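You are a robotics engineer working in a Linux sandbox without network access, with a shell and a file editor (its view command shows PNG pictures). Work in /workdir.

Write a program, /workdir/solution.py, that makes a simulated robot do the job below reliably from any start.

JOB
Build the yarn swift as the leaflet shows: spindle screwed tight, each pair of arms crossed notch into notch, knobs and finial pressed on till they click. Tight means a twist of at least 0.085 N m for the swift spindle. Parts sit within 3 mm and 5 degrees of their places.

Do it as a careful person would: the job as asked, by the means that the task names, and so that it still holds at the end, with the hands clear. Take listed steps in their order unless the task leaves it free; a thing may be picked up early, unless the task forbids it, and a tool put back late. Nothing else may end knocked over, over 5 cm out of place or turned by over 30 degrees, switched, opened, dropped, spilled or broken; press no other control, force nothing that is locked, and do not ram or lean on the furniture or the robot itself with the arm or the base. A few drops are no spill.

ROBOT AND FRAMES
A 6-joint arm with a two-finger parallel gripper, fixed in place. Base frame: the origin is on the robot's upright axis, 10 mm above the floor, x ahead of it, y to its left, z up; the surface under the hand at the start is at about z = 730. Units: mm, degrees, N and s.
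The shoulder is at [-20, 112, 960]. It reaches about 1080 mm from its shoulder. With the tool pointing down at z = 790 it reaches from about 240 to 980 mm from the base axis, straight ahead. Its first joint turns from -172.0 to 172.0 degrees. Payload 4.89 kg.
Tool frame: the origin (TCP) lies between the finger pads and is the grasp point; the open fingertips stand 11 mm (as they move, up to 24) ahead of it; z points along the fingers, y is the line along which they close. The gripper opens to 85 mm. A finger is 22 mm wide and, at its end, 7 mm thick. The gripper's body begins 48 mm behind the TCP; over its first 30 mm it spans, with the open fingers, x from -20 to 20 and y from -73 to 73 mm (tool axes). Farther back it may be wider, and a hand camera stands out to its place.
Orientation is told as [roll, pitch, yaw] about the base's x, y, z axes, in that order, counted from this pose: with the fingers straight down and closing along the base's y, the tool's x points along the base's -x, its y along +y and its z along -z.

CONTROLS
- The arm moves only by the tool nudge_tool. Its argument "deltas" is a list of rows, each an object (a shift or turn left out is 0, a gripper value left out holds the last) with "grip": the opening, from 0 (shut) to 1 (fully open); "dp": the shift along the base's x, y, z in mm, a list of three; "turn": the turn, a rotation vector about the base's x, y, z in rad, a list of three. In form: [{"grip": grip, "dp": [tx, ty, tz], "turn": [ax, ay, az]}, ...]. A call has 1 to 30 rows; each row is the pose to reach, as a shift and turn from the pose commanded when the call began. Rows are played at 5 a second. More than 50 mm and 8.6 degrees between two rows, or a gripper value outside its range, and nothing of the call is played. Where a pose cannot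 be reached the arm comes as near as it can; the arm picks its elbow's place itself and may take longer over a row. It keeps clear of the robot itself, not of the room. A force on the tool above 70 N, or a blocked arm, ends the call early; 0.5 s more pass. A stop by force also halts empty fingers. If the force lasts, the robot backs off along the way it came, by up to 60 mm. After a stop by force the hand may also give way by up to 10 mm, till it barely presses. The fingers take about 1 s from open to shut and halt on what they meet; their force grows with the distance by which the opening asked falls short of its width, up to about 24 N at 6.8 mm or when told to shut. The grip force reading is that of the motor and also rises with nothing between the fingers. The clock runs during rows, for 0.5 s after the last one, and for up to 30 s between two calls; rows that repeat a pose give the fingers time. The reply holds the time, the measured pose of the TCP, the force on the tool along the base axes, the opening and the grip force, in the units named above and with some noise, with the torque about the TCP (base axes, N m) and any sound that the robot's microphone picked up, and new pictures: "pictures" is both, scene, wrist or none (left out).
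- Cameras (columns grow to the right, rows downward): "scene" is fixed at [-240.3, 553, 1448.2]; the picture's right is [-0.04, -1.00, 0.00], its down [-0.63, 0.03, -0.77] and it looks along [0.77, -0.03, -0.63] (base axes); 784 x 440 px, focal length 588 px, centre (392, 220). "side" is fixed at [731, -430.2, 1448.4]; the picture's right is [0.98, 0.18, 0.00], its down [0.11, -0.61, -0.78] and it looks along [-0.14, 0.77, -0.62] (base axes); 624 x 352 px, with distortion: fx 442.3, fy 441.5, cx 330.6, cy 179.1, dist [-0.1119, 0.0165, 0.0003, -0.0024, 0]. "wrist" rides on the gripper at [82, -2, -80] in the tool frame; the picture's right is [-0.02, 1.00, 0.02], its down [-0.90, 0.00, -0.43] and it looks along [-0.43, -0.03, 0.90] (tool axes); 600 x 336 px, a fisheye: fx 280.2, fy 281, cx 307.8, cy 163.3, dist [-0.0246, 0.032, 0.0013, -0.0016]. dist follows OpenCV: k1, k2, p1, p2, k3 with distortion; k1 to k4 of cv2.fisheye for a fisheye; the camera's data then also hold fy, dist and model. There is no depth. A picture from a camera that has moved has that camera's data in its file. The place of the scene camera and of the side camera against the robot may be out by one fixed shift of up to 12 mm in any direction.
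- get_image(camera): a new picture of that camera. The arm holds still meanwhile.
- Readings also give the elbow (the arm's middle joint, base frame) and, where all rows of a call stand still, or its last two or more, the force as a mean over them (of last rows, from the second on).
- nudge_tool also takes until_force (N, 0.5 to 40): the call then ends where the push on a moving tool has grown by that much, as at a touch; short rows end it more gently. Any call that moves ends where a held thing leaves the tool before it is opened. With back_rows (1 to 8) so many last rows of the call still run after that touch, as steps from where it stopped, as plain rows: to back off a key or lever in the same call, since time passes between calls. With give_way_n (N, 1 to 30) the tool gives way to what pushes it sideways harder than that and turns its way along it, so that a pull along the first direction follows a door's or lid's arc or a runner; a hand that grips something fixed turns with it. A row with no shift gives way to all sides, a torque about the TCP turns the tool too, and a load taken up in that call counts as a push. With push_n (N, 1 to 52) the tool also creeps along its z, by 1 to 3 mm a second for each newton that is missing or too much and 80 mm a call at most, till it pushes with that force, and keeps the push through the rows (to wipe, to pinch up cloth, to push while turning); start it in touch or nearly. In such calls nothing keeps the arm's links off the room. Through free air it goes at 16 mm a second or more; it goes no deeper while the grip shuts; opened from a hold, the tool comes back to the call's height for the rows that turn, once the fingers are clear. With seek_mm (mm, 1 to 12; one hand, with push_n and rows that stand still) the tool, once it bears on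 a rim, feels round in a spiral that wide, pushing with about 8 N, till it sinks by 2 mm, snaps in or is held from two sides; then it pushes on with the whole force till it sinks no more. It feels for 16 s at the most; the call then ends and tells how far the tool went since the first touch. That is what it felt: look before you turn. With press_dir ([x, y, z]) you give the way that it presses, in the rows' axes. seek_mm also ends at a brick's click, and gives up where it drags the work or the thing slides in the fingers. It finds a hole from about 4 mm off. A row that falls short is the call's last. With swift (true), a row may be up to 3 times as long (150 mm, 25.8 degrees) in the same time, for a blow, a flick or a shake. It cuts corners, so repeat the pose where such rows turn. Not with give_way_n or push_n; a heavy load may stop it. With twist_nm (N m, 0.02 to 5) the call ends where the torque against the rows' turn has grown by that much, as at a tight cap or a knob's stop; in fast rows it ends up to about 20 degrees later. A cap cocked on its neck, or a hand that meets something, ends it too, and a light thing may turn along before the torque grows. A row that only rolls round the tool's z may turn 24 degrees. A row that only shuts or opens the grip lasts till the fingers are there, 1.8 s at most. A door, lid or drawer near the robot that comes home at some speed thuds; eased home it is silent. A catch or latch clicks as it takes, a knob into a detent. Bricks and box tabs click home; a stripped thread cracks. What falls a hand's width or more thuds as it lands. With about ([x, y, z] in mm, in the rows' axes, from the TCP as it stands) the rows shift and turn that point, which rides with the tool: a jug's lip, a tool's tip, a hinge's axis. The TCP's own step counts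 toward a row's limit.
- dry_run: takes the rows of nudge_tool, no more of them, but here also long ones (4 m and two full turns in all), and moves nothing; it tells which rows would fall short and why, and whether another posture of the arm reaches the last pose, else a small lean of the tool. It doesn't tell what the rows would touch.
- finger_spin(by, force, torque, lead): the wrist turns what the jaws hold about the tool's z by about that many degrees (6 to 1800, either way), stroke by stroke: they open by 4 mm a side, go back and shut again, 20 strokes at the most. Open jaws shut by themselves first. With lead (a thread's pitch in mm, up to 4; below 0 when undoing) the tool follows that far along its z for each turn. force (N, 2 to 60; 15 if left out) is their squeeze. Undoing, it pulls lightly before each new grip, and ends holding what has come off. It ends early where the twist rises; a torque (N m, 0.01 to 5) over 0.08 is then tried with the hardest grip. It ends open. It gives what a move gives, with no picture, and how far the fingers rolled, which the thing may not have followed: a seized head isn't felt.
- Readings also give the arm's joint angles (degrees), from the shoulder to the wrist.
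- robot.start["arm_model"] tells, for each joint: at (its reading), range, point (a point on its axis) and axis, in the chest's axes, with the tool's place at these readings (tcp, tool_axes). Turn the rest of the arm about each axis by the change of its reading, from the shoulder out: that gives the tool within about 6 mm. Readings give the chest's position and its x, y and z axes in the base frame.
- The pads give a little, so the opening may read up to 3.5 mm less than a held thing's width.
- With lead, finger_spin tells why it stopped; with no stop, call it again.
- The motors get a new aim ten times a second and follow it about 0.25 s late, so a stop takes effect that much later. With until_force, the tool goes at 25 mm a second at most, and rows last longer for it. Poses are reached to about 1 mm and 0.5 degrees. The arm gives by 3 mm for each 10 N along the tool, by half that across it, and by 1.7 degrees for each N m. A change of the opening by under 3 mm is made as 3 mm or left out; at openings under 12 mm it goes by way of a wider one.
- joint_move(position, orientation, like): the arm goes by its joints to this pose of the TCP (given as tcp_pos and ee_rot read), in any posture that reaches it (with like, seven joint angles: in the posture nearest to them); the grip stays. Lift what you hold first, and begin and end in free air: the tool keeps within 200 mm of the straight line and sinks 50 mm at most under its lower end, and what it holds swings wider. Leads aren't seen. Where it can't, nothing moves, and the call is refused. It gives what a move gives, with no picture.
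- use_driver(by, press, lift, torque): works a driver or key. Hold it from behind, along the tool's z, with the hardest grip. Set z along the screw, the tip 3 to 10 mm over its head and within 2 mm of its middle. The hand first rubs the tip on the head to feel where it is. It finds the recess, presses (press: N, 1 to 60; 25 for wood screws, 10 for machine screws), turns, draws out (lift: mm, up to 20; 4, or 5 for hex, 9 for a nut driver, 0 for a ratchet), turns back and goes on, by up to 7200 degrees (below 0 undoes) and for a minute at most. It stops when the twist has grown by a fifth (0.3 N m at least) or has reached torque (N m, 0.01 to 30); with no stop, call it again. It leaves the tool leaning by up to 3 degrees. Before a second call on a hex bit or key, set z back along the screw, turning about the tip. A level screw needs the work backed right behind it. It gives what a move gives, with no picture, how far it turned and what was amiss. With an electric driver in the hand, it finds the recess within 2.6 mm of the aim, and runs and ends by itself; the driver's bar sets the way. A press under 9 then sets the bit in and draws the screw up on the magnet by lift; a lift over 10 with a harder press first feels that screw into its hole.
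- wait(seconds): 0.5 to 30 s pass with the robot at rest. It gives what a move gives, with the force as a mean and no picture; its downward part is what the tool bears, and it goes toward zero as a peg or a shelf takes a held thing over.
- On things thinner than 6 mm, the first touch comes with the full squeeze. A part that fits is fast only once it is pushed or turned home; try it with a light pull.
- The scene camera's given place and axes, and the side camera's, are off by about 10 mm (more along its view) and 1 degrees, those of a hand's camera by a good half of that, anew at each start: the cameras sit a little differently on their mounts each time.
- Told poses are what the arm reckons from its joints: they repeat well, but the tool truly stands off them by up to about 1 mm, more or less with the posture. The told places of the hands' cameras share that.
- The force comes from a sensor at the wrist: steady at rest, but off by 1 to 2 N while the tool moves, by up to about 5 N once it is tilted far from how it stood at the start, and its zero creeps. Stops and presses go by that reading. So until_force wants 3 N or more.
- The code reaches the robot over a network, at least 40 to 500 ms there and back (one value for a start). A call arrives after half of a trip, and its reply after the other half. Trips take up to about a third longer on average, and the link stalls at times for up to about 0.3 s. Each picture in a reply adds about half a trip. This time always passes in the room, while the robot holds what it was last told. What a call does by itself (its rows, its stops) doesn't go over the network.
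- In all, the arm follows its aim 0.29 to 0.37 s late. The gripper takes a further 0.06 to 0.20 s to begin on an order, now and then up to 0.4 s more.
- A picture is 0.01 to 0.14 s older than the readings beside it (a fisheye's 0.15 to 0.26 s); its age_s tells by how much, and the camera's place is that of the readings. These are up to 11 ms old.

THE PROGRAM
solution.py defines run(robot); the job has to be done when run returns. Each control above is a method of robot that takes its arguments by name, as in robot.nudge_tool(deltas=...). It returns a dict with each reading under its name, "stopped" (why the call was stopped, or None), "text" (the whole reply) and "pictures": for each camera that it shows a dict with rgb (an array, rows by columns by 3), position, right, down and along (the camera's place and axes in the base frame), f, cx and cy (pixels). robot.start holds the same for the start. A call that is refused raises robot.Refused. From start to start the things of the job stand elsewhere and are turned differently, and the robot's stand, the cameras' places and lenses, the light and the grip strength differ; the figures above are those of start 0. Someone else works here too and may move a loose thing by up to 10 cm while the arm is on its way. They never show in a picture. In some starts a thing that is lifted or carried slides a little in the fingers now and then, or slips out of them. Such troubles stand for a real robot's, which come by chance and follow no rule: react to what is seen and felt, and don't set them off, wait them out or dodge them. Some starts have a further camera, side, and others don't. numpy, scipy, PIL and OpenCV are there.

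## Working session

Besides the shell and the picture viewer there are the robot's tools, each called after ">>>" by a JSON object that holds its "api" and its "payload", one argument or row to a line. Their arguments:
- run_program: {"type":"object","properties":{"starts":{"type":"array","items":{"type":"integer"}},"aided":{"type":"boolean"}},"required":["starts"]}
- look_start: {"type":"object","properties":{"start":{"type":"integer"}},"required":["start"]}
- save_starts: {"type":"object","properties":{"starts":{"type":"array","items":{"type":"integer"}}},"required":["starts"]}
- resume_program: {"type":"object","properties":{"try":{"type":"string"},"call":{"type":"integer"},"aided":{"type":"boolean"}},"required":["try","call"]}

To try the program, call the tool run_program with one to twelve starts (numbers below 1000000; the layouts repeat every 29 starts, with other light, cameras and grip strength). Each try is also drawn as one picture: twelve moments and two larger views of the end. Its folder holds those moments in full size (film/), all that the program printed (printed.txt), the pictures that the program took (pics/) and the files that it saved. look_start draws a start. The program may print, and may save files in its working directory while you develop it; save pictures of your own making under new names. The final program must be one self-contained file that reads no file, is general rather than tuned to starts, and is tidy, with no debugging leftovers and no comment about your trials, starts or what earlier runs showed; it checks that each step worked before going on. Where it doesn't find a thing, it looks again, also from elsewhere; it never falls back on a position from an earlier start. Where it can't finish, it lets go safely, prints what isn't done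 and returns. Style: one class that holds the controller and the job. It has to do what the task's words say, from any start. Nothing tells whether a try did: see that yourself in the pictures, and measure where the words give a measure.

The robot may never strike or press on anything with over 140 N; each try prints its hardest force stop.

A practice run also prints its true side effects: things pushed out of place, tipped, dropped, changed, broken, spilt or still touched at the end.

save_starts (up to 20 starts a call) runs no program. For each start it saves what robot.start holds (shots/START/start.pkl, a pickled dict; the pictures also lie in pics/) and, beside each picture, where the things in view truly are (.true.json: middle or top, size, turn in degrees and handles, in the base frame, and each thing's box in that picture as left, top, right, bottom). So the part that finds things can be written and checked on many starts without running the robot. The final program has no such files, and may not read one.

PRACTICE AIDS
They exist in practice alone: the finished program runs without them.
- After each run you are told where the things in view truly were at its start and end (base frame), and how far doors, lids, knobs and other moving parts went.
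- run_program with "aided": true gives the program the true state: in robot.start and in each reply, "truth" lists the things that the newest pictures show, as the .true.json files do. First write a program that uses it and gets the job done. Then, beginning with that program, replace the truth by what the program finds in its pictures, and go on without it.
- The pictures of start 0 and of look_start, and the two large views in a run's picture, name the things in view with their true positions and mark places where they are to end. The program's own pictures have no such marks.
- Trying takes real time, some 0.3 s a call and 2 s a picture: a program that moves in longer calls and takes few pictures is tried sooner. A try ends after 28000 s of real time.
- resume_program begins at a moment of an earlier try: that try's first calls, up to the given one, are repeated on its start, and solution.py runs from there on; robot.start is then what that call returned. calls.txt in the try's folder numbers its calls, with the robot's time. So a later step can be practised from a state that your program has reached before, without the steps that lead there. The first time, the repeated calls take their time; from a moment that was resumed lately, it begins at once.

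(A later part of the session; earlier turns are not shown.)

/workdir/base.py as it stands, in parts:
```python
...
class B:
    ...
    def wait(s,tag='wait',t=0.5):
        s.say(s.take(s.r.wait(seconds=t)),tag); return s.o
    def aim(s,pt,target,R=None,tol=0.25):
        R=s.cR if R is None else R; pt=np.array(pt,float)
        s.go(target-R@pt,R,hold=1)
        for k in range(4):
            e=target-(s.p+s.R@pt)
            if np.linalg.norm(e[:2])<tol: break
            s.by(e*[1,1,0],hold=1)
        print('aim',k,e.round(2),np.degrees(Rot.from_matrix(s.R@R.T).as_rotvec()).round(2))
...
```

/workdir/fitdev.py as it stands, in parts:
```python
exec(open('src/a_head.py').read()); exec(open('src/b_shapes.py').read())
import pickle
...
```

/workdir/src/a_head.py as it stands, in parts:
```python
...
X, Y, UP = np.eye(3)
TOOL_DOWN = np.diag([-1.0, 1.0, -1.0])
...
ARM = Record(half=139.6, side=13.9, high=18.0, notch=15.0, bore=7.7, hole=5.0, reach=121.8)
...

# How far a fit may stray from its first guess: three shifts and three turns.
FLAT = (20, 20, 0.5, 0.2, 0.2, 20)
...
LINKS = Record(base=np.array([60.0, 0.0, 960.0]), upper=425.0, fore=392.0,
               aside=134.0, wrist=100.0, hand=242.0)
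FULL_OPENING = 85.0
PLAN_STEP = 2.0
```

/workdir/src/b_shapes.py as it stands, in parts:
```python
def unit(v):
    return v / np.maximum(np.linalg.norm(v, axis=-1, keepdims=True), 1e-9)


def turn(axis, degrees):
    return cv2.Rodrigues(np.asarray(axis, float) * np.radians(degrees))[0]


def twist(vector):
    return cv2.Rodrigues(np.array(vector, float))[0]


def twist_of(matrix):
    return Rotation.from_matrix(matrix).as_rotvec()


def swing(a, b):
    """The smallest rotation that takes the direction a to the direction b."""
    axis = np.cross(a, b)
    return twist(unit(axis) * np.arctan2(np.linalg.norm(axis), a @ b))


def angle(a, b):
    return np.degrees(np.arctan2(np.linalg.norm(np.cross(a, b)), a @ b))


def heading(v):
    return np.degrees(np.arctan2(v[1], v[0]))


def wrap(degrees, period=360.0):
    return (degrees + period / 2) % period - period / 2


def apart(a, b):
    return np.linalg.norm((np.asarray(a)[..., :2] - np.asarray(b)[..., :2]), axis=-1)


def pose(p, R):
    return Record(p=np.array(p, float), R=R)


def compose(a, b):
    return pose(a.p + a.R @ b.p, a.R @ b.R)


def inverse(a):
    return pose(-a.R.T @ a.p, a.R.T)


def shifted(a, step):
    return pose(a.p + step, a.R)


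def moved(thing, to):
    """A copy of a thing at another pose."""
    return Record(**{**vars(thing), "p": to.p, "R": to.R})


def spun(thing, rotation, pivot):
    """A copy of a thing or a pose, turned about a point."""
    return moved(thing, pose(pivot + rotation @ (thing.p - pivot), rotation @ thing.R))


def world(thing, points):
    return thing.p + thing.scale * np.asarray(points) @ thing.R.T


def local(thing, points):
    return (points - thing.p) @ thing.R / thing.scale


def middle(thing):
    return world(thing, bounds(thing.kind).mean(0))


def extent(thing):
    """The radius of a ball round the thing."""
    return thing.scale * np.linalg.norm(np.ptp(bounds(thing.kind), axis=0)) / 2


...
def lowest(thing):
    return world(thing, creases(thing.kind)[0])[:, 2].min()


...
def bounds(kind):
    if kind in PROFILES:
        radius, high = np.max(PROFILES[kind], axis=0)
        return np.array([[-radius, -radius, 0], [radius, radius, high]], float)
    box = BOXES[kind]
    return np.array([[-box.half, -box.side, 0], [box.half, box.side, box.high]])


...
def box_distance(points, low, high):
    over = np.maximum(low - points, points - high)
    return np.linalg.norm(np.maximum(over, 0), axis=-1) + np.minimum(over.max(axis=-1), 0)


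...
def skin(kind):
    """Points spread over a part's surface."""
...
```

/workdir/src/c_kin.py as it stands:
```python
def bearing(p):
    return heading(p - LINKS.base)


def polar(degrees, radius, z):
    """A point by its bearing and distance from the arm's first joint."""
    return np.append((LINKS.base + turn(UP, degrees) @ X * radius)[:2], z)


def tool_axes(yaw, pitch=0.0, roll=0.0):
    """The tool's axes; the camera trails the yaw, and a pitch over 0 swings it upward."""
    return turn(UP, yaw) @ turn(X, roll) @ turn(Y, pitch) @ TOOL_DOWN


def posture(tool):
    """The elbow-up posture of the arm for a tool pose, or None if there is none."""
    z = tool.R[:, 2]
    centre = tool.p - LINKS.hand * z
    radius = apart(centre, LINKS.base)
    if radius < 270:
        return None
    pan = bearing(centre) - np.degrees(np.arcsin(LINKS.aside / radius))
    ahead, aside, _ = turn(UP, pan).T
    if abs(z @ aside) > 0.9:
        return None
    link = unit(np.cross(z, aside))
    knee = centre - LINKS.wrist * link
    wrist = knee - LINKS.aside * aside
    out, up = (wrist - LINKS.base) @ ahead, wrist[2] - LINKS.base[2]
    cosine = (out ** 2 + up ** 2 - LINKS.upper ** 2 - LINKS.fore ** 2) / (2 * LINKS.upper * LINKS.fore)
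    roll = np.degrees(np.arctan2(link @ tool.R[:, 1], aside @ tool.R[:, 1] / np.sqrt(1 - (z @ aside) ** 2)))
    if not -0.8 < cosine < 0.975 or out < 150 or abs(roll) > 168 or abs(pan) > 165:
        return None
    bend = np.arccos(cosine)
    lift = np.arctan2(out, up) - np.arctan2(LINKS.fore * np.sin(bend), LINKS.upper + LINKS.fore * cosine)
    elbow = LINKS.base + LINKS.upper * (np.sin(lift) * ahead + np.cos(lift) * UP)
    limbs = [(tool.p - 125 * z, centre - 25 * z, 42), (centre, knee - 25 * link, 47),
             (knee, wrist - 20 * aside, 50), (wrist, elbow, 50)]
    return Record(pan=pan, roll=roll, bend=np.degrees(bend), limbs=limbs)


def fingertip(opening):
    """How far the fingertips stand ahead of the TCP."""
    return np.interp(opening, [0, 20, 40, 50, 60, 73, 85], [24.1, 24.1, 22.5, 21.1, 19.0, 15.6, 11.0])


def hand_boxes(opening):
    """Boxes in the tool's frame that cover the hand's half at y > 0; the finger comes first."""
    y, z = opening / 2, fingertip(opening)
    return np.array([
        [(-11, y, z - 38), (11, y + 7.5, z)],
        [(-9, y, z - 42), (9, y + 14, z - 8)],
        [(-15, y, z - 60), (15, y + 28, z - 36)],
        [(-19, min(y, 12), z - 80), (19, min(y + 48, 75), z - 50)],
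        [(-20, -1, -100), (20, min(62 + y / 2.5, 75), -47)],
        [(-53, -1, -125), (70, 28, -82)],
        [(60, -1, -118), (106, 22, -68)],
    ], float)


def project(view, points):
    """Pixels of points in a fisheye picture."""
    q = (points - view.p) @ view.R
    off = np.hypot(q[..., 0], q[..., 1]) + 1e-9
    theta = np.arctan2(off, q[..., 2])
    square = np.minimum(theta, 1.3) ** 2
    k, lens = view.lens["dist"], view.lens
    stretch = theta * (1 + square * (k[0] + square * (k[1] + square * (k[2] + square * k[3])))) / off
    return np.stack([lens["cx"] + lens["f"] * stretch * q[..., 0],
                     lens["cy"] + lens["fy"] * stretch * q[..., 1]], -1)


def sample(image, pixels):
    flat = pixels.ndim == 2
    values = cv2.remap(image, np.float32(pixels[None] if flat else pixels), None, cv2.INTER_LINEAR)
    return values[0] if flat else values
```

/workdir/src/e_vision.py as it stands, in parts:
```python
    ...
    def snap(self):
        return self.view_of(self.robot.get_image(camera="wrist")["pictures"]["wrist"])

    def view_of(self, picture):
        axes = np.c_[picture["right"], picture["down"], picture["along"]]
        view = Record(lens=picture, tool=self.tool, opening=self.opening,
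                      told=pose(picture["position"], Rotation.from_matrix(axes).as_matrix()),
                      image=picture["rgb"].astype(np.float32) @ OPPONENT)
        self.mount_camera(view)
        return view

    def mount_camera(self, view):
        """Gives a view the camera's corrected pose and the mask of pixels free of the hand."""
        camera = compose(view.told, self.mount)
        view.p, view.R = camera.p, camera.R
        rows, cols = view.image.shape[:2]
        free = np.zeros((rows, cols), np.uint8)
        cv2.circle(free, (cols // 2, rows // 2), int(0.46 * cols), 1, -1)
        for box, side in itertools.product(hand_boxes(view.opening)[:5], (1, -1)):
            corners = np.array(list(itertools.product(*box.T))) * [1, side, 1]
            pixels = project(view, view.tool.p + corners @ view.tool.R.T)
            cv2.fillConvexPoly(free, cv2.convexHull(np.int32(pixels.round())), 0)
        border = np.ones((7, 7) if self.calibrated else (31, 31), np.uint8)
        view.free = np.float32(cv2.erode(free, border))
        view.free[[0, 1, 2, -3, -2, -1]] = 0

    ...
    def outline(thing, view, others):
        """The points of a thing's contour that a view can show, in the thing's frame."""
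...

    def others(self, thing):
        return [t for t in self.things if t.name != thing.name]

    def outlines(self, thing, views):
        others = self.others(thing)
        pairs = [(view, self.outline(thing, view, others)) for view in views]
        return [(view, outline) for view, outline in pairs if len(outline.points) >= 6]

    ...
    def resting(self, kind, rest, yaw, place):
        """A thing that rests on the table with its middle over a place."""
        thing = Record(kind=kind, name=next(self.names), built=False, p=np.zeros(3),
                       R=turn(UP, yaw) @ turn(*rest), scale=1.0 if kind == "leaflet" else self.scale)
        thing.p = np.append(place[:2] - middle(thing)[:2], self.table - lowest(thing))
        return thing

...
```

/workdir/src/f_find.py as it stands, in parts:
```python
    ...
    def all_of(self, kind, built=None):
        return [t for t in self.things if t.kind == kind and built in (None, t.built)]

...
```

```bash
cd /workdir && python3 - <<'E'
s=open('src/c_kin.py').read()
a=s.index("def posture"); b=s.index("def fingertip")
s=s[:a]+'''def lean(tool):
    return angle(tool.R[:, 2], -UP)


def posture(tool):
    """The arm's elbow-up posture for a tool pose; its slack is 0 at a limit and 1 well off them."""
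    z = tool.R[:, 2]
    centre = tool.p - LINKS.hand * z
    radius = apart(centre, LINKS.base)
    pan = bearing(centre) - np.degrees(np.arcsin(min(LINKS.aside / radius, 1)))
    ahead, aside, _ = turn(UP, pan).T
    link = unit(cross(z, aside))
    knee = centre - LINKS.wrist * link
    wrist = knee - LINKS.aside * aside
    out, up = (wrist - LINKS.base) @ ahead, wrist[2] - LINKS.base[2]
    upper, fore = LINKS.upper, LINKS.fore
    cosine = (out ** 2 + up ** 2 - upper ** 2 - fore ** 2) / (2 * upper * fore)
    bend = np.arccos(np.clip(cosine, -1, 1))
    lift = np.arctan2(out, up) - np.arctan2(fore * np.sin(bend), upper + fore * cosine)
    elbow = LINKS.base + upper * (np.sin(lift) * ahead + np.cos(lift) * UP)
    roll = np.degrees(np.arctan2(link @ tool.R[:, 1], cross(link, z) @ tool.R[:, 1]))
    slack = min((radius - 270) / 60, (out - 150) / 60, (0.9 - abs(z @ aside)) / 0.15,
                (0.975 - cosine) / 0.1, (cosine + 0.8) / 0.1,
                (168 - abs(roll)) / 30, (165 - abs(pan)) / 10, 1)
    limbs = [(centre, knee - 25 * link, 58), (knee, wrist - 20 * aside, 62), (wrist, elbow, 62)]
    return Record(pan=pan, roll=roll, slack=slack, limbs=limbs)


def strain(tool):
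    """A cost for how awkward a tool pose is; infinite if the arm can't take it."""
    tilt = lean(tool)
    if tilt > 62:
        return np.inf
    arm = posture(tool)
    return 0.7 * (tilt / 45) ** 2 + 1 - arm.slack + abs(arm.roll) / 500 if arm.slack > 0 else np.inf


def station(tool):
    """A tool pose as bearing, radius, height, yaw and two leans, which blend into smooth paths."""
    arm, toward = posture(tool), bearing(tool.p)
    tilt = swing(-UP, tool.R[:, 2])
    yaw = heading((tilt.T @ tool.R @ TOOL_DOWN)[:, 0])
    yaw = arm.pan - arm.roll + wrap(yaw - arm.pan + arm.roll)
    leans = turn(UP, -toward) @ twist_of(tilt)
    return np.array([toward, apart(tool.p, LINKS.base), tool.p[2], yaw, *leans[:2]])


def span(a, b):
    """The way between two stations, in mm and in degrees."""
    change = b - a
    way = np.linalg.norm([np.radians(change[0]) * max(a[1], b[1]), change[1], change[2]])
    sweep = abs(change[0]) * max(np.linalg.norm(a[4:]), np.linalg.norm(b[4:]))
    return way, abs(change[3]) + sweep + np.degrees(np.linalg.norm(change[4:]))


def curve(a, b, step, degrees):
    """Tool poses from one station to another."""
    way, rotation = span(a, b)
    for at in np.linspace(a, b, int(max(way / step, rotation / degrees)) + 2)[1:]:
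        tilt = twist(turn(UP, at[0]) @ [at[4], at[5], 0])
        yield pose(polar(*at[:3]), tilt @ tool_axes(at[3]))


def straight(a, b, step):
    """Poses along the line from one pose to another."""
    rotation = twist_of(b.R @ a.R.T)
    count = int(max(np.linalg.norm(b.p - a.p) / step, np.degrees(np.linalg.norm(rotation)) / 4)) + 1
    shares = np.arange(1, count + 1) / count
    return [pose(a.p + share * (b.p - a.p), twist(share * rotation) @ a.R) for share in shares]


'''+s[b:]
s=s.replace("def hand_boxes(opening):","@lru_cache(200)\ndef hand_boxes(opening):").replace("""        [(60, -1, -118), (106, 22, -68)],
    ], float)
""","""        [(60, -1, -118), (106, 22, -68)],
        [(-42, -1, -300), (42, 40, -98)],
    ], float)


@lru_cache(200)
def hand_corners(opening):
    corners = np.array([list(itertools.product(*box.T)) for box in hand_boxes(opening)])
    return np.stack([corners, corners * [1, -1, 1]], 1)


def hand_gap(points, opening):
    \"\"\"How near points in the tool's frame come to the hand, up to 30 mm.\"\"\"
    boxes = hand_boxes(opening)
    points = np.c_[points[:, 0], np.abs(points[:, 1]), points[:, 2]]
    points = points[((points > boxes[:, 0].min(0) - 30) & (points < boxes[:, 1].max(0) + 30)).all(1)]
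    return box_distance(points[:, None], boxes[:, 0], boxes[:, 1]).min(initial=30)


def twins(thing):
    \"\"\"The poses in which a thing looks the same as in its own.\"\"\"
    if thing.kind == "arm":
        return [thing, moved(thing, pose(thing.p, thing.R @ turn(UP, 180)))]
    level = thing.R @ turn(UP, heading(thing.R[2]))
    found = [moved(thing, pose(thing.p, level @ turn(UP, spin))) for spin in range(0, 360, 12)]
    if thing.kind == "sleeve":
        found += [spun(twin, turn(twin.R[:, 1], 180), middle(twin)) for twin in found]
    return found


def grasps(thing):
    \"\"\"The ways to hold a thing: a cost, and the tool's pose in the thing's frame with the width.\"\"\"
    size = thing.scale * np.ptp(bounds(thing.kind), axis=0)
    frame, slants, depths = pose(np.zeros(3), np.eye(3)), (0, 12, 24, 34, 44), [None]
    if thing.kind == "arm":
        axes = max((turn(X, roll) for roll in (0, 90, 180, 270)), key=lambda q: thing.R[2] @ q[:, 2])
        _, width, high = np.abs(size @ axes)
        frame = pose((size[2] * UP - high * axes[:, 2]) / 2, axes)
        holds = itertools.product((34, -34, 50, -50, 68, -68, 85, -85), (2, high - 7.5))
    else:
        width, standing, lying = thing.scale * np.array(HOLDS[thing.kind])
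        holds = [(0, standing)]
        if thing.R[2, 2] < 0.9:
            holds, slants, depths = [(0, lying)], (34, 40, 46, 52, 58, 75, 90, 110, 135), (12, 9, 6, 4)
        elif thing.kind == "spindle":
            slants = (0,)
    tips = np.array([[-11, 0, fingertip(width)], [11, 0, fingertip(width)]])
    for (along, low), slant, depth in itertools.product(holds, {*slants, *np.negative(slants)}, depths):
        axes, way = tool_axes(0, slant), -1 if slant > 0 else 1
        corners = tips @ axes.T
        beyond = depth or 11 + min(abs(slant), 30) / 8
        place = [along + way * (beyond - (way * corners[:, 0]).max()), 0, low - corners[:, 2].min()]
        grasp = compose(frame, pose(place, axes))
        grasp.width = width
        shallow = thing.kind == "arm" and low > 2
        yield abs(along) / 80 + shallow + ((12 - min(beyond, 11)) / 7) ** 2, grasp


def cheapest(options, judge):
    \"\"\"The cheapest of (cost, option) pairs; judge gives an option's further cost and its outcome.\"\"\"
    best = np.inf, None
    for cost, option in sorted(options, key=lambda pair: pair[0]):
        if cost >= best[0] - 0.05:
            break
        further, outcome = judge(option)
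        if cost + further < best[0]:
            best = cost + further, outcome
    return best
""")
open('src/c_kin.py','w').write(s)

s=open('src/b_shapes.py').read()
s=s.replace('''def turn(axis, degrees):''','''def cross(a, b):
    return np.array([a[1] * b[2] - a[2] * b[1], a[2] * b[0] - a[0] * b[2], a[0] * b[1] - a[1] * b[0]])


def turn(axis, degrees):''').replace("axis = np.cross(a, b)","axis = cross(a, b)").replace("np.linalg.norm(np.cross(a, b))","np.linalg.norm(cross(a, b))")
s=s.replace('''def shifted(a, step):
    return pose(a.p + step, a.R)


''','').replace('''def spun(''','''def shifted(thing, step):
    return moved(thing, pose(thing.p + step, thing.R))


def spun(''').replace('"""A copy of a thing at another pose."""','"""A copy of a thing, or of a pose, at another pose."""').replace('"""A copy of a thing or a pose, turned about a point."""\n    ','')
open('src/b_shapes.py','w').write(s)

import re
s=open('src/f_find.py').read()
s=re.sub(r"moved\((\w+), (shifted\(\1, [^()]*\))\)",r"\2",s)
open('src/f_find.py','w').write(s)

s=open('src/e_vision.py').read()
s=s.replace("view = Record(lens=picture, tool=self.tool, opening=self.opening,","view = Record(lens=picture, tool=self.tool, opening=self.opening,\n                      held=[self.in_hand()] if self.held else [],")
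s=s.replace('''        for box, side in itertools.product(hand_boxes(view.opening)[:5], (1, -1)):
            corners = np.array(list(itertools.product(*box.T))) * [1, side, 1]
''','''        for corners in hand_corners(view.opening)[:5].reshape(-1, 8, 3):
''')
s=s.replace('''    def others(self, thing):
        return [t for t in self.things if t.name != thing.name]
''','''    def others(self, thing, more=()):
        return [t for t in (*self.things, *more) if t.name != thing.name]
''').replace('''        others = self.others(thing)
        pairs = [(view, self.outline(thing, view, others)) for view in views]
''','''        pairs = [(view, self.outline(thing, view, self.others(thing, view.held))) for view in views]
''').replace("built=False","step=None")
s=s.replace('''        return self.view_of(self.robot.get_image(camera="wrist")["pictures"]["wrist"])
''','''        self.view = self.view_of(self.robot.get_image(camera="wrist")["pictures"]["wrist"])
        return self.view
''')
open('src/e_vision.py','w').write(s)

s=open('src/a_head.py').read()
s=s.replace('''# How far a fit may stray''','''# Round parts: the width that is held, and the fingertips' height on it as it stands and as it lies.
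HOLDS = {"spindle": (13.8, 160, 50), "ring": (49.4, 1.6, 1.6), "collar": (34, 1.6, 1.6),
         "sleeve": (26.4, 72, 42), "stave": (14.8, 90, 62), "knob": (18.6, 2.2, 2.2), "finial": (28, 2, 2)}

# The leaflet's steps. A part's underside ends at the height "seat" over the table, after it has
# gone over or into something at the height "entry"; "quarter" counts the ends of the cross.
STEPS = [Record(kind=kind, seat=seat, entry=entry, quarter=quarter, label=label)
         for kind, seat, entry, quarters, label in (
             ("spindle", 35.2, 46.7, [0], "spindle screwed tight"),
             ("ring", 65.2, 235.6, [0], "bearing ring"),
             ("arm", 73.2, 235.6, [0, 1], "lower arm"),
             ("sleeve", 91.2, 235.6, [0], "sleeve"),
             ("stave", 76.2, 91.2, [0, 2, 1, 3], "stave"),
             ("arm", 191.2, 235.6, [0, 1], "upper arm"),
             ("knob", 209.9, 221.5, [0, 2, 1, 3], "knob pressed on"),
             ("collar", 209.2, 235.6, [0], "collar"),
             ("finial", 223.0, 235.6, [0], "finial pressed on"))
         for quarter in quarters]
THREAD = Record(length=8.0, lead=1.25, torque=0.125)

# How far a fit may stray''')
s=s.replace("PLAN_STEP = 2.0\n","PLAN_STEP = 2.0\nTABLE_HEIGHT = 740.0\nNOTHING = np.inf, None\nSetback = RuntimeError\n")
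open('src/a_head.py','w').write(s)
E
cat > src/d_motion.py <<'E'


class YarnSwift:
    """Drives the robot, keeps track of the things on the table, and builds the swift."""

    def __init__(self, robot):
        self.robot = robot
        self.names = itertools.count()
        self.things = []
        self.held = None
        self.sounds = ""
        self.view = None
        self.mount = pose(np.zeros(3), np.eye(3))
        self.calibrated = False
        self.scale, self.table, self.top = 1.0, TABLE_HEIGHT, None
        self.cross_yaw = None
        scene = robot.start["pictures"]["scene"]
        eye, sight = np.array(scene["position"]), np.array(scene["along"])
        self.facing = bearing(eye + sight * (self.table - eye[2]) / sight[2])
        self.read(robot.start)
        self.aim = self.tool

    # Moving: "aim" is the pose that was commanded, "tool" the one that was measured.

    def read(self, reply):
        axes = Rotation.from_euler("xyz", reply["ee_rot"], degrees=True).as_matrix() @ TOOL_DOWN
        self.tool = pose(reply["tcp_pos"], axes)
        self.opening = float(reply["width"])
        self.force = np.array(reply.get("mean force", reply["contact_force"]), float)
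        self.sounds += " " + str(reply.get("heard", ""))
        return reply["stopped"]

    def play(self, poses, opening=None, touch=None):
        """Runs through poses, one to a row. True if that ended at a touch of the given force."""
        for first in range(0, len(poses), 30):
            part = poses[first:first + 30]
            rows = [{"dp": (to.p - self.aim.p).tolist(), "turn": twist_of(to.R @ self.aim.R.T).tolist()}
                    for to in part]
            if opening is not None:
                rows[0]["grip"] = float(min(opening / FULL_OPENING, 1))
            guard = {"until_force": touch} if touch else {}
            stopped = self.read(self.robot.nudge_tool(deltas=rows, **guard))
            if stopped and touch and "as was asked" in stopped:
                way = unit(part[-1].p - self.aim.p)
                reached = self.tool.p - GIVE * self.force
                self.aim = shifted(self.aim, way * (way @ (reached - self.aim.p)))
                return True
            if stopped:
                self.read(self.robot.wait(seconds=0.5))
                self.aim = self.tool
                raise Setback(stopped)
            self.aim = part[-1]
        return False

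    def glide(self, to, step=12, touch=None):
        return self.play(straight(self.aim, to, step) + [to], touch=touch)

    def rise(self, height, step=12):
        self.glide(shifted(self.aim, height * UP), step)

    def grip(self, opening):
        self.play([self.aim], opening)

    def settle(self, to):
        """In free air, takes out what the tool stands off the pose that it was sent to."""
        for _ in range(3):
            shift, rotation = self.tool.p - self.aim.p, twist_of(self.tool.R @ self.aim.R.T)
            if np.linalg.norm(shift) < 1.2 and np.linalg.norm(rotation) < 0.016:
                self.aim = pose(self.aim.p + shift / 4, twist(rotation / 4) @ self.aim.R)
                return
            self.read(self.robot.wait(seconds=0.5))
            self.aim = self.tool
            if np.linalg.norm(to.p - self.tool.p) > 15:
                raise Setback("the arm fell short of its aim")
            self.glide(to, 5)

    def travel(self, to, opening=None):
        """Goes to a pose through free air."""
        stations = self.route(to, max(self.opening, opening or 0))
        poses = []
        for a, b in zip(stations, stations[1:]):
            poses += curve(a, b, 30, 7)
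            poses += poses[-1:] * 2
        self.play(poses, opening)
        self.settle(to)
        self.check_hold()

    def in_hand(self, tool=None):
        """The held thing in the base frame; self.held has its pose in the tool's frame."""
        return moved(self.held, compose(tool or self.tool, self.held))

    def tool_for(self, place):
        return compose(place, inverse(self.held))

    def check_hold(self):
        if self.held and self.opening < self.held.width / 2:
            raise Setback(f"the {self.held.kind} has left the fingers")
E
cat > src/g_plan.py <<'E'

    # Planning: poses and paths are checked against points on the things' surfaces.

    @staticmethod
    def cloud(things):
        return np.concatenate([np.zeros((0, 3))] + [world(t, skin(t.kind)) for t in things])

    def headroom(self, tool, opening, load=None):
        """How far the hand, and what it carries, stay over the table."""
        low = tool.p[2] + (hand_corners(opening) @ tool.R[2]).min()
        if load:
            low = min(low, lowest(moved(load, compose(tool, load))))
        return low - self.table

    def clearance(self, tool, opening, cloud, load=None):
        """How far the robot, and what it carries, stay off a cloud of points."""
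        arm = posture(tool)
        if arm.slack < -0.05 or self.off_table(arm.limbs[0][0]):
            return -np.inf
        near = cloud[np.abs(cloud - tool.p).max(1) < 270]
        gap = hand_gap((near - tool.p) @ tool.R, opening)
        for a, b, radius in arm.limbs:
            gap = min(gap, min(a[2], b[2]) - radius - self.table)
            offsets = cloud[cloud[:, 2] > min(a[2], b[2]) - radius - 30] - a
            share = np.clip(offsets @ (b - a) / ((b - a) @ (b - a)), 0, 1)
            distances = np.linalg.norm(offsets - np.outer(share, b - a), axis=1) - radius
            gap = distances.min(initial=gap)
        if load:
            points = local(moved(load, compose(tool, load)), near)
            gap = box_distance(points, *bounds(load.kind)).min(initial=gap)
        return gap

    def off_table(self, point):
        """Whether a point is near the table's far edges, where walls may stand."""
        if self.top is None or apart(point, LINKS.base) < 520:
            return False
        return self.inset(point) < 90 and self.inset((point + LINKS.base) / 2) > 0

    def inset(self, point):
        return cv2.pointPolygonTest(np.float32(self.top), (float(point[0]), float(point[1])), True)

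    def tightness(self, poses, opening, cloud):
        """A cost for how closely the hand passes things; infinite if it would touch them."""
        gap = np.inf
        for tool in poses:
            gap = min(gap, self.clearance(tool, opening, cloud))
            if gap < 0.7:
                return np.inf
        return max(0, 9 - gap) ** 2 / 40

    def route(self, to, opening):
        """Stations from here to a pose: up, over the low things and round the tall ones, and down."""
        cloud = self.cloud(self.things)
        ends = [Record(tool=tool, at=station(tool), free={},
                       gap=np.clip(self.clearance(tool, opening, cloud, self.held) - 1, -3, 5))
                for tool in (self.aim, to)]

        def margin(tool):
            return min(TRAVEL_MARGIN, *(end.gap + apart(tool.p, end.tool.p) / 8
                                        + 8 * np.linalg.norm(tool.R - end.tool.R) for end in ends))

        def clear(a, b):
            return all(self.clearance(tool, opening, cloud, self.held) > margin(tool)
                       and self.headroom(tool, opening, self.held) > margin(tool)
                       for tool in curve(a, b, 14, 6))

        def judge(vias):
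            for end, via in zip(ends, vias):
                if tuple(via) not in end.free:
                    end.free[tuple(via)] = clear(end.at, via)
                if not end.free[tuple(via)]:
                    return NOTHING
            return (0, [ends[0].at, *vias, ends[1].at]) if clear(*vias) else NOTHING

        def length(*stations):
            return sum(span(a, b)[0] for a, b in zip(stations, stations[1:]))

        if apart(self.aim.p, to.p) < 30 and clear(ends[0].at, ends[1].at):
            return [ends[0].at, ends[1].at]
        for end in ends:
            least = max(0, CRUISE - self.headroom(end.tool, opening, self.held))
            end.vias = [end.at + [aside, -inward, least + up, aside, 0, 0]
                        for up in (0, 50, 110, 180, 260) for inward, aside in
                        ((0, 0), (50, 0), (120, 0), (220, 0), (340, 0), (60, 9), (60, -9))]
        options = [(length(ends[0].at, *vias, ends[1].at) + length(*vias) / 100, vias)
                   for vias in itertools.product(ends[0].vias, ends[1].vias)]
        stations = cheapest(options, judge)[1]
        if stations is None:
            raise Setback("the hand has no free path")
        return stations

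    def pick_plan(self, thing, grasp, rise, cloud):
        """The cost of taking a thing with a grasp, and the poses and the opening for it."""
        def judge(option):
            twin, tool, opening, way = option
            lifted = shifted(tool, rise * UP)
            hover = shifted(lifted, way * 50)
            if min(self.headroom(tool, width) for width in (opening, grasp.width)) < 1.0:
                return NOTHING
            poses = [tool] + straight(tool, lifted, 14) + straight(lifted, hover, 14)
            cost = self.tightness(poses, opening, cloud)
            load = moved(twin, inverse(grasp))
            if cost == np.inf or min(self.clearance(q, grasp.width, cloud, load) for q in poses[-4:]) < 0:
                return NOTHING
            return cost, Record(thing=twin, grasp=grasp, lifted=lifted, hover=hover, opening=opening)

        options = []
        for twin in twins(thing):
            tool = compose(twin, grasp)
            cost = strain(tool)
            ways = [(0, UP), (0.1, -tool.R[:, 2]), (0.5, unit(UP - 2 * unit(tool.R[:, 2] * [1, 1, 0])))]
            options += [(cost + more + further, (twin, tool, grasp.width + 2 * gap, way))
                        for more, gap in ((0, 9), (0.4, 4.5), (1.2, 2))
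                        for further, way in (ways if lean(tool) > 20 else ways[:1])]
        return cheapest(options, judge)

    def place_plan(self, places, grasp, rise, cloud):
        """The cost of lowering a thing by a height on to one of its places, and that place."""
        def judge(place):
            tool = compose(place, grasp)
            if self.headroom(tool, grasp.width) < 0.5:
                return NOTHING
            poses = [tool] + straight(tool, shifted(tool, rise * UP), 16)[::-1]
            return self.tightness(poses, grasp.width + RELEASE, cloud), place

        options = [(max(strain(shifted(compose(twin, grasp), height * UP)) for height in (0, rise)), twin)
                   for place in places for twin in twins(place)]
        return cheapest(options, judge)

    def transfer_plan(self, thing, lift, places=(), rise=0, more=()):
        """The cost and the plan of the best way to take a thing, and to set it on one of its places."""
        cloud = self.cloud(self.others(thing, more))

        def judge(grasp):
            if hand_gap((thing.scale * skin(thing.kind) - grasp.p) @ grasp.R, grasp.width + 16) < 5:
                return NOTHING
            cost, plan = self.pick_plan(thing, grasp, lift, cloud)
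            if plan and places:
                further, plan.place = self.place_plan(places, grasp, rise, cloud)
                cost += further
            return cost, plan

        return cheapest(grasps(thing), judge)

    def free_spots(self, thing):
        """Places on the table with room for a thing and for the hand, the handiest first."""
        cloud, foot = self.cloud(self.others(thing)), self.all_of("foot")
        rated = []
        for aside, radius in itertools.product(range(-40, 41, 4), range(470, 800, 40)):
            spot = polar(self.facing + aside, radius, self.table)
            room = min(apart(cloud, spot).min(), self.inset(spot) - 60,
                       *(apart(f.p, spot) - ARM.half * self.scale - 20 for f in foot))
            if room > 40:
                cramped = max(0, extent(thing) + 70 - room)
                rated.append((8 * cramped + apart(spot, middle(thing)) + abs(radius - 620), spot))
        return [spot for _, spot in sorted(rated, key=lambda pair: pair[0])]

    def vantage(self, thing, distance, taken):
        """A tool pose that shows a thing well, from another side than the views taken."""
        point, cloud = middle(thing), self.cloud(self.things)
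        camera = compose(inverse(self.view.tool), self.view)
        opening = self.opening if self.held else FULL_OPENING

        def judge(tool):
            if min(self.clearance(tool, opening, cloud, self.held),
                   self.headroom(tool, opening, self.held) - 30) < 25:
                return NOTHING
            hiding = self.others(thing, [self.in_hand(tool)] if self.held else [])
            return 3 * (1 - self.outline(thing, moved(self.view, compose(tool, camera)), hiding).share), tool

        options = []
        for farther, slant, yaw in itertools.product((0, 60, 130), (14, 30, 48), range(-180, 180, 30)):
            axes = tool_axes(bearing(point) + yaw, 14 - slant)
            sight = axes @ turn(Y, -14) @ UP
            tool = pose(point - (distance + farther) * sight - axes @ camera.p, axes)
            alike = sum(max(0, 1 - angle(sight, point - view.p) / 45) for view in taken)
            way = np.linalg.norm(tool.p - self.aim.p) / 1500 + np.linalg.norm(tool.R - self.aim.R) / 12
            options.append((strain(tool) + farther / 150 + abs(slant - 34) / 60 + 2 * alike + way, tool))
        return cheapest(options, judge)[1]

    def look(self, thing, count=2, distance=200):
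        """Views of a thing from several sides."""
        views = []
        for _ in range(count):
            tool = self.vantage(thing, distance, views)
            if tool is None:
                raise Setback(f"the {thing.kind} can't be looked at")
            self.travel(tool, None if self.held else FULL_OPENING)
            views.append(self.snap())
        return views
E
sed -i 's/^TABLE_HEIGHT = 740.0/TABLE_HEIGHT = 740.0\nGIVE = 0.3\nCRUISE = 120.0\nTRAVEL_MARGIN = 18.0\nRELEASE = 12.0/' src/a_head.py
```

```text
(no output)
```

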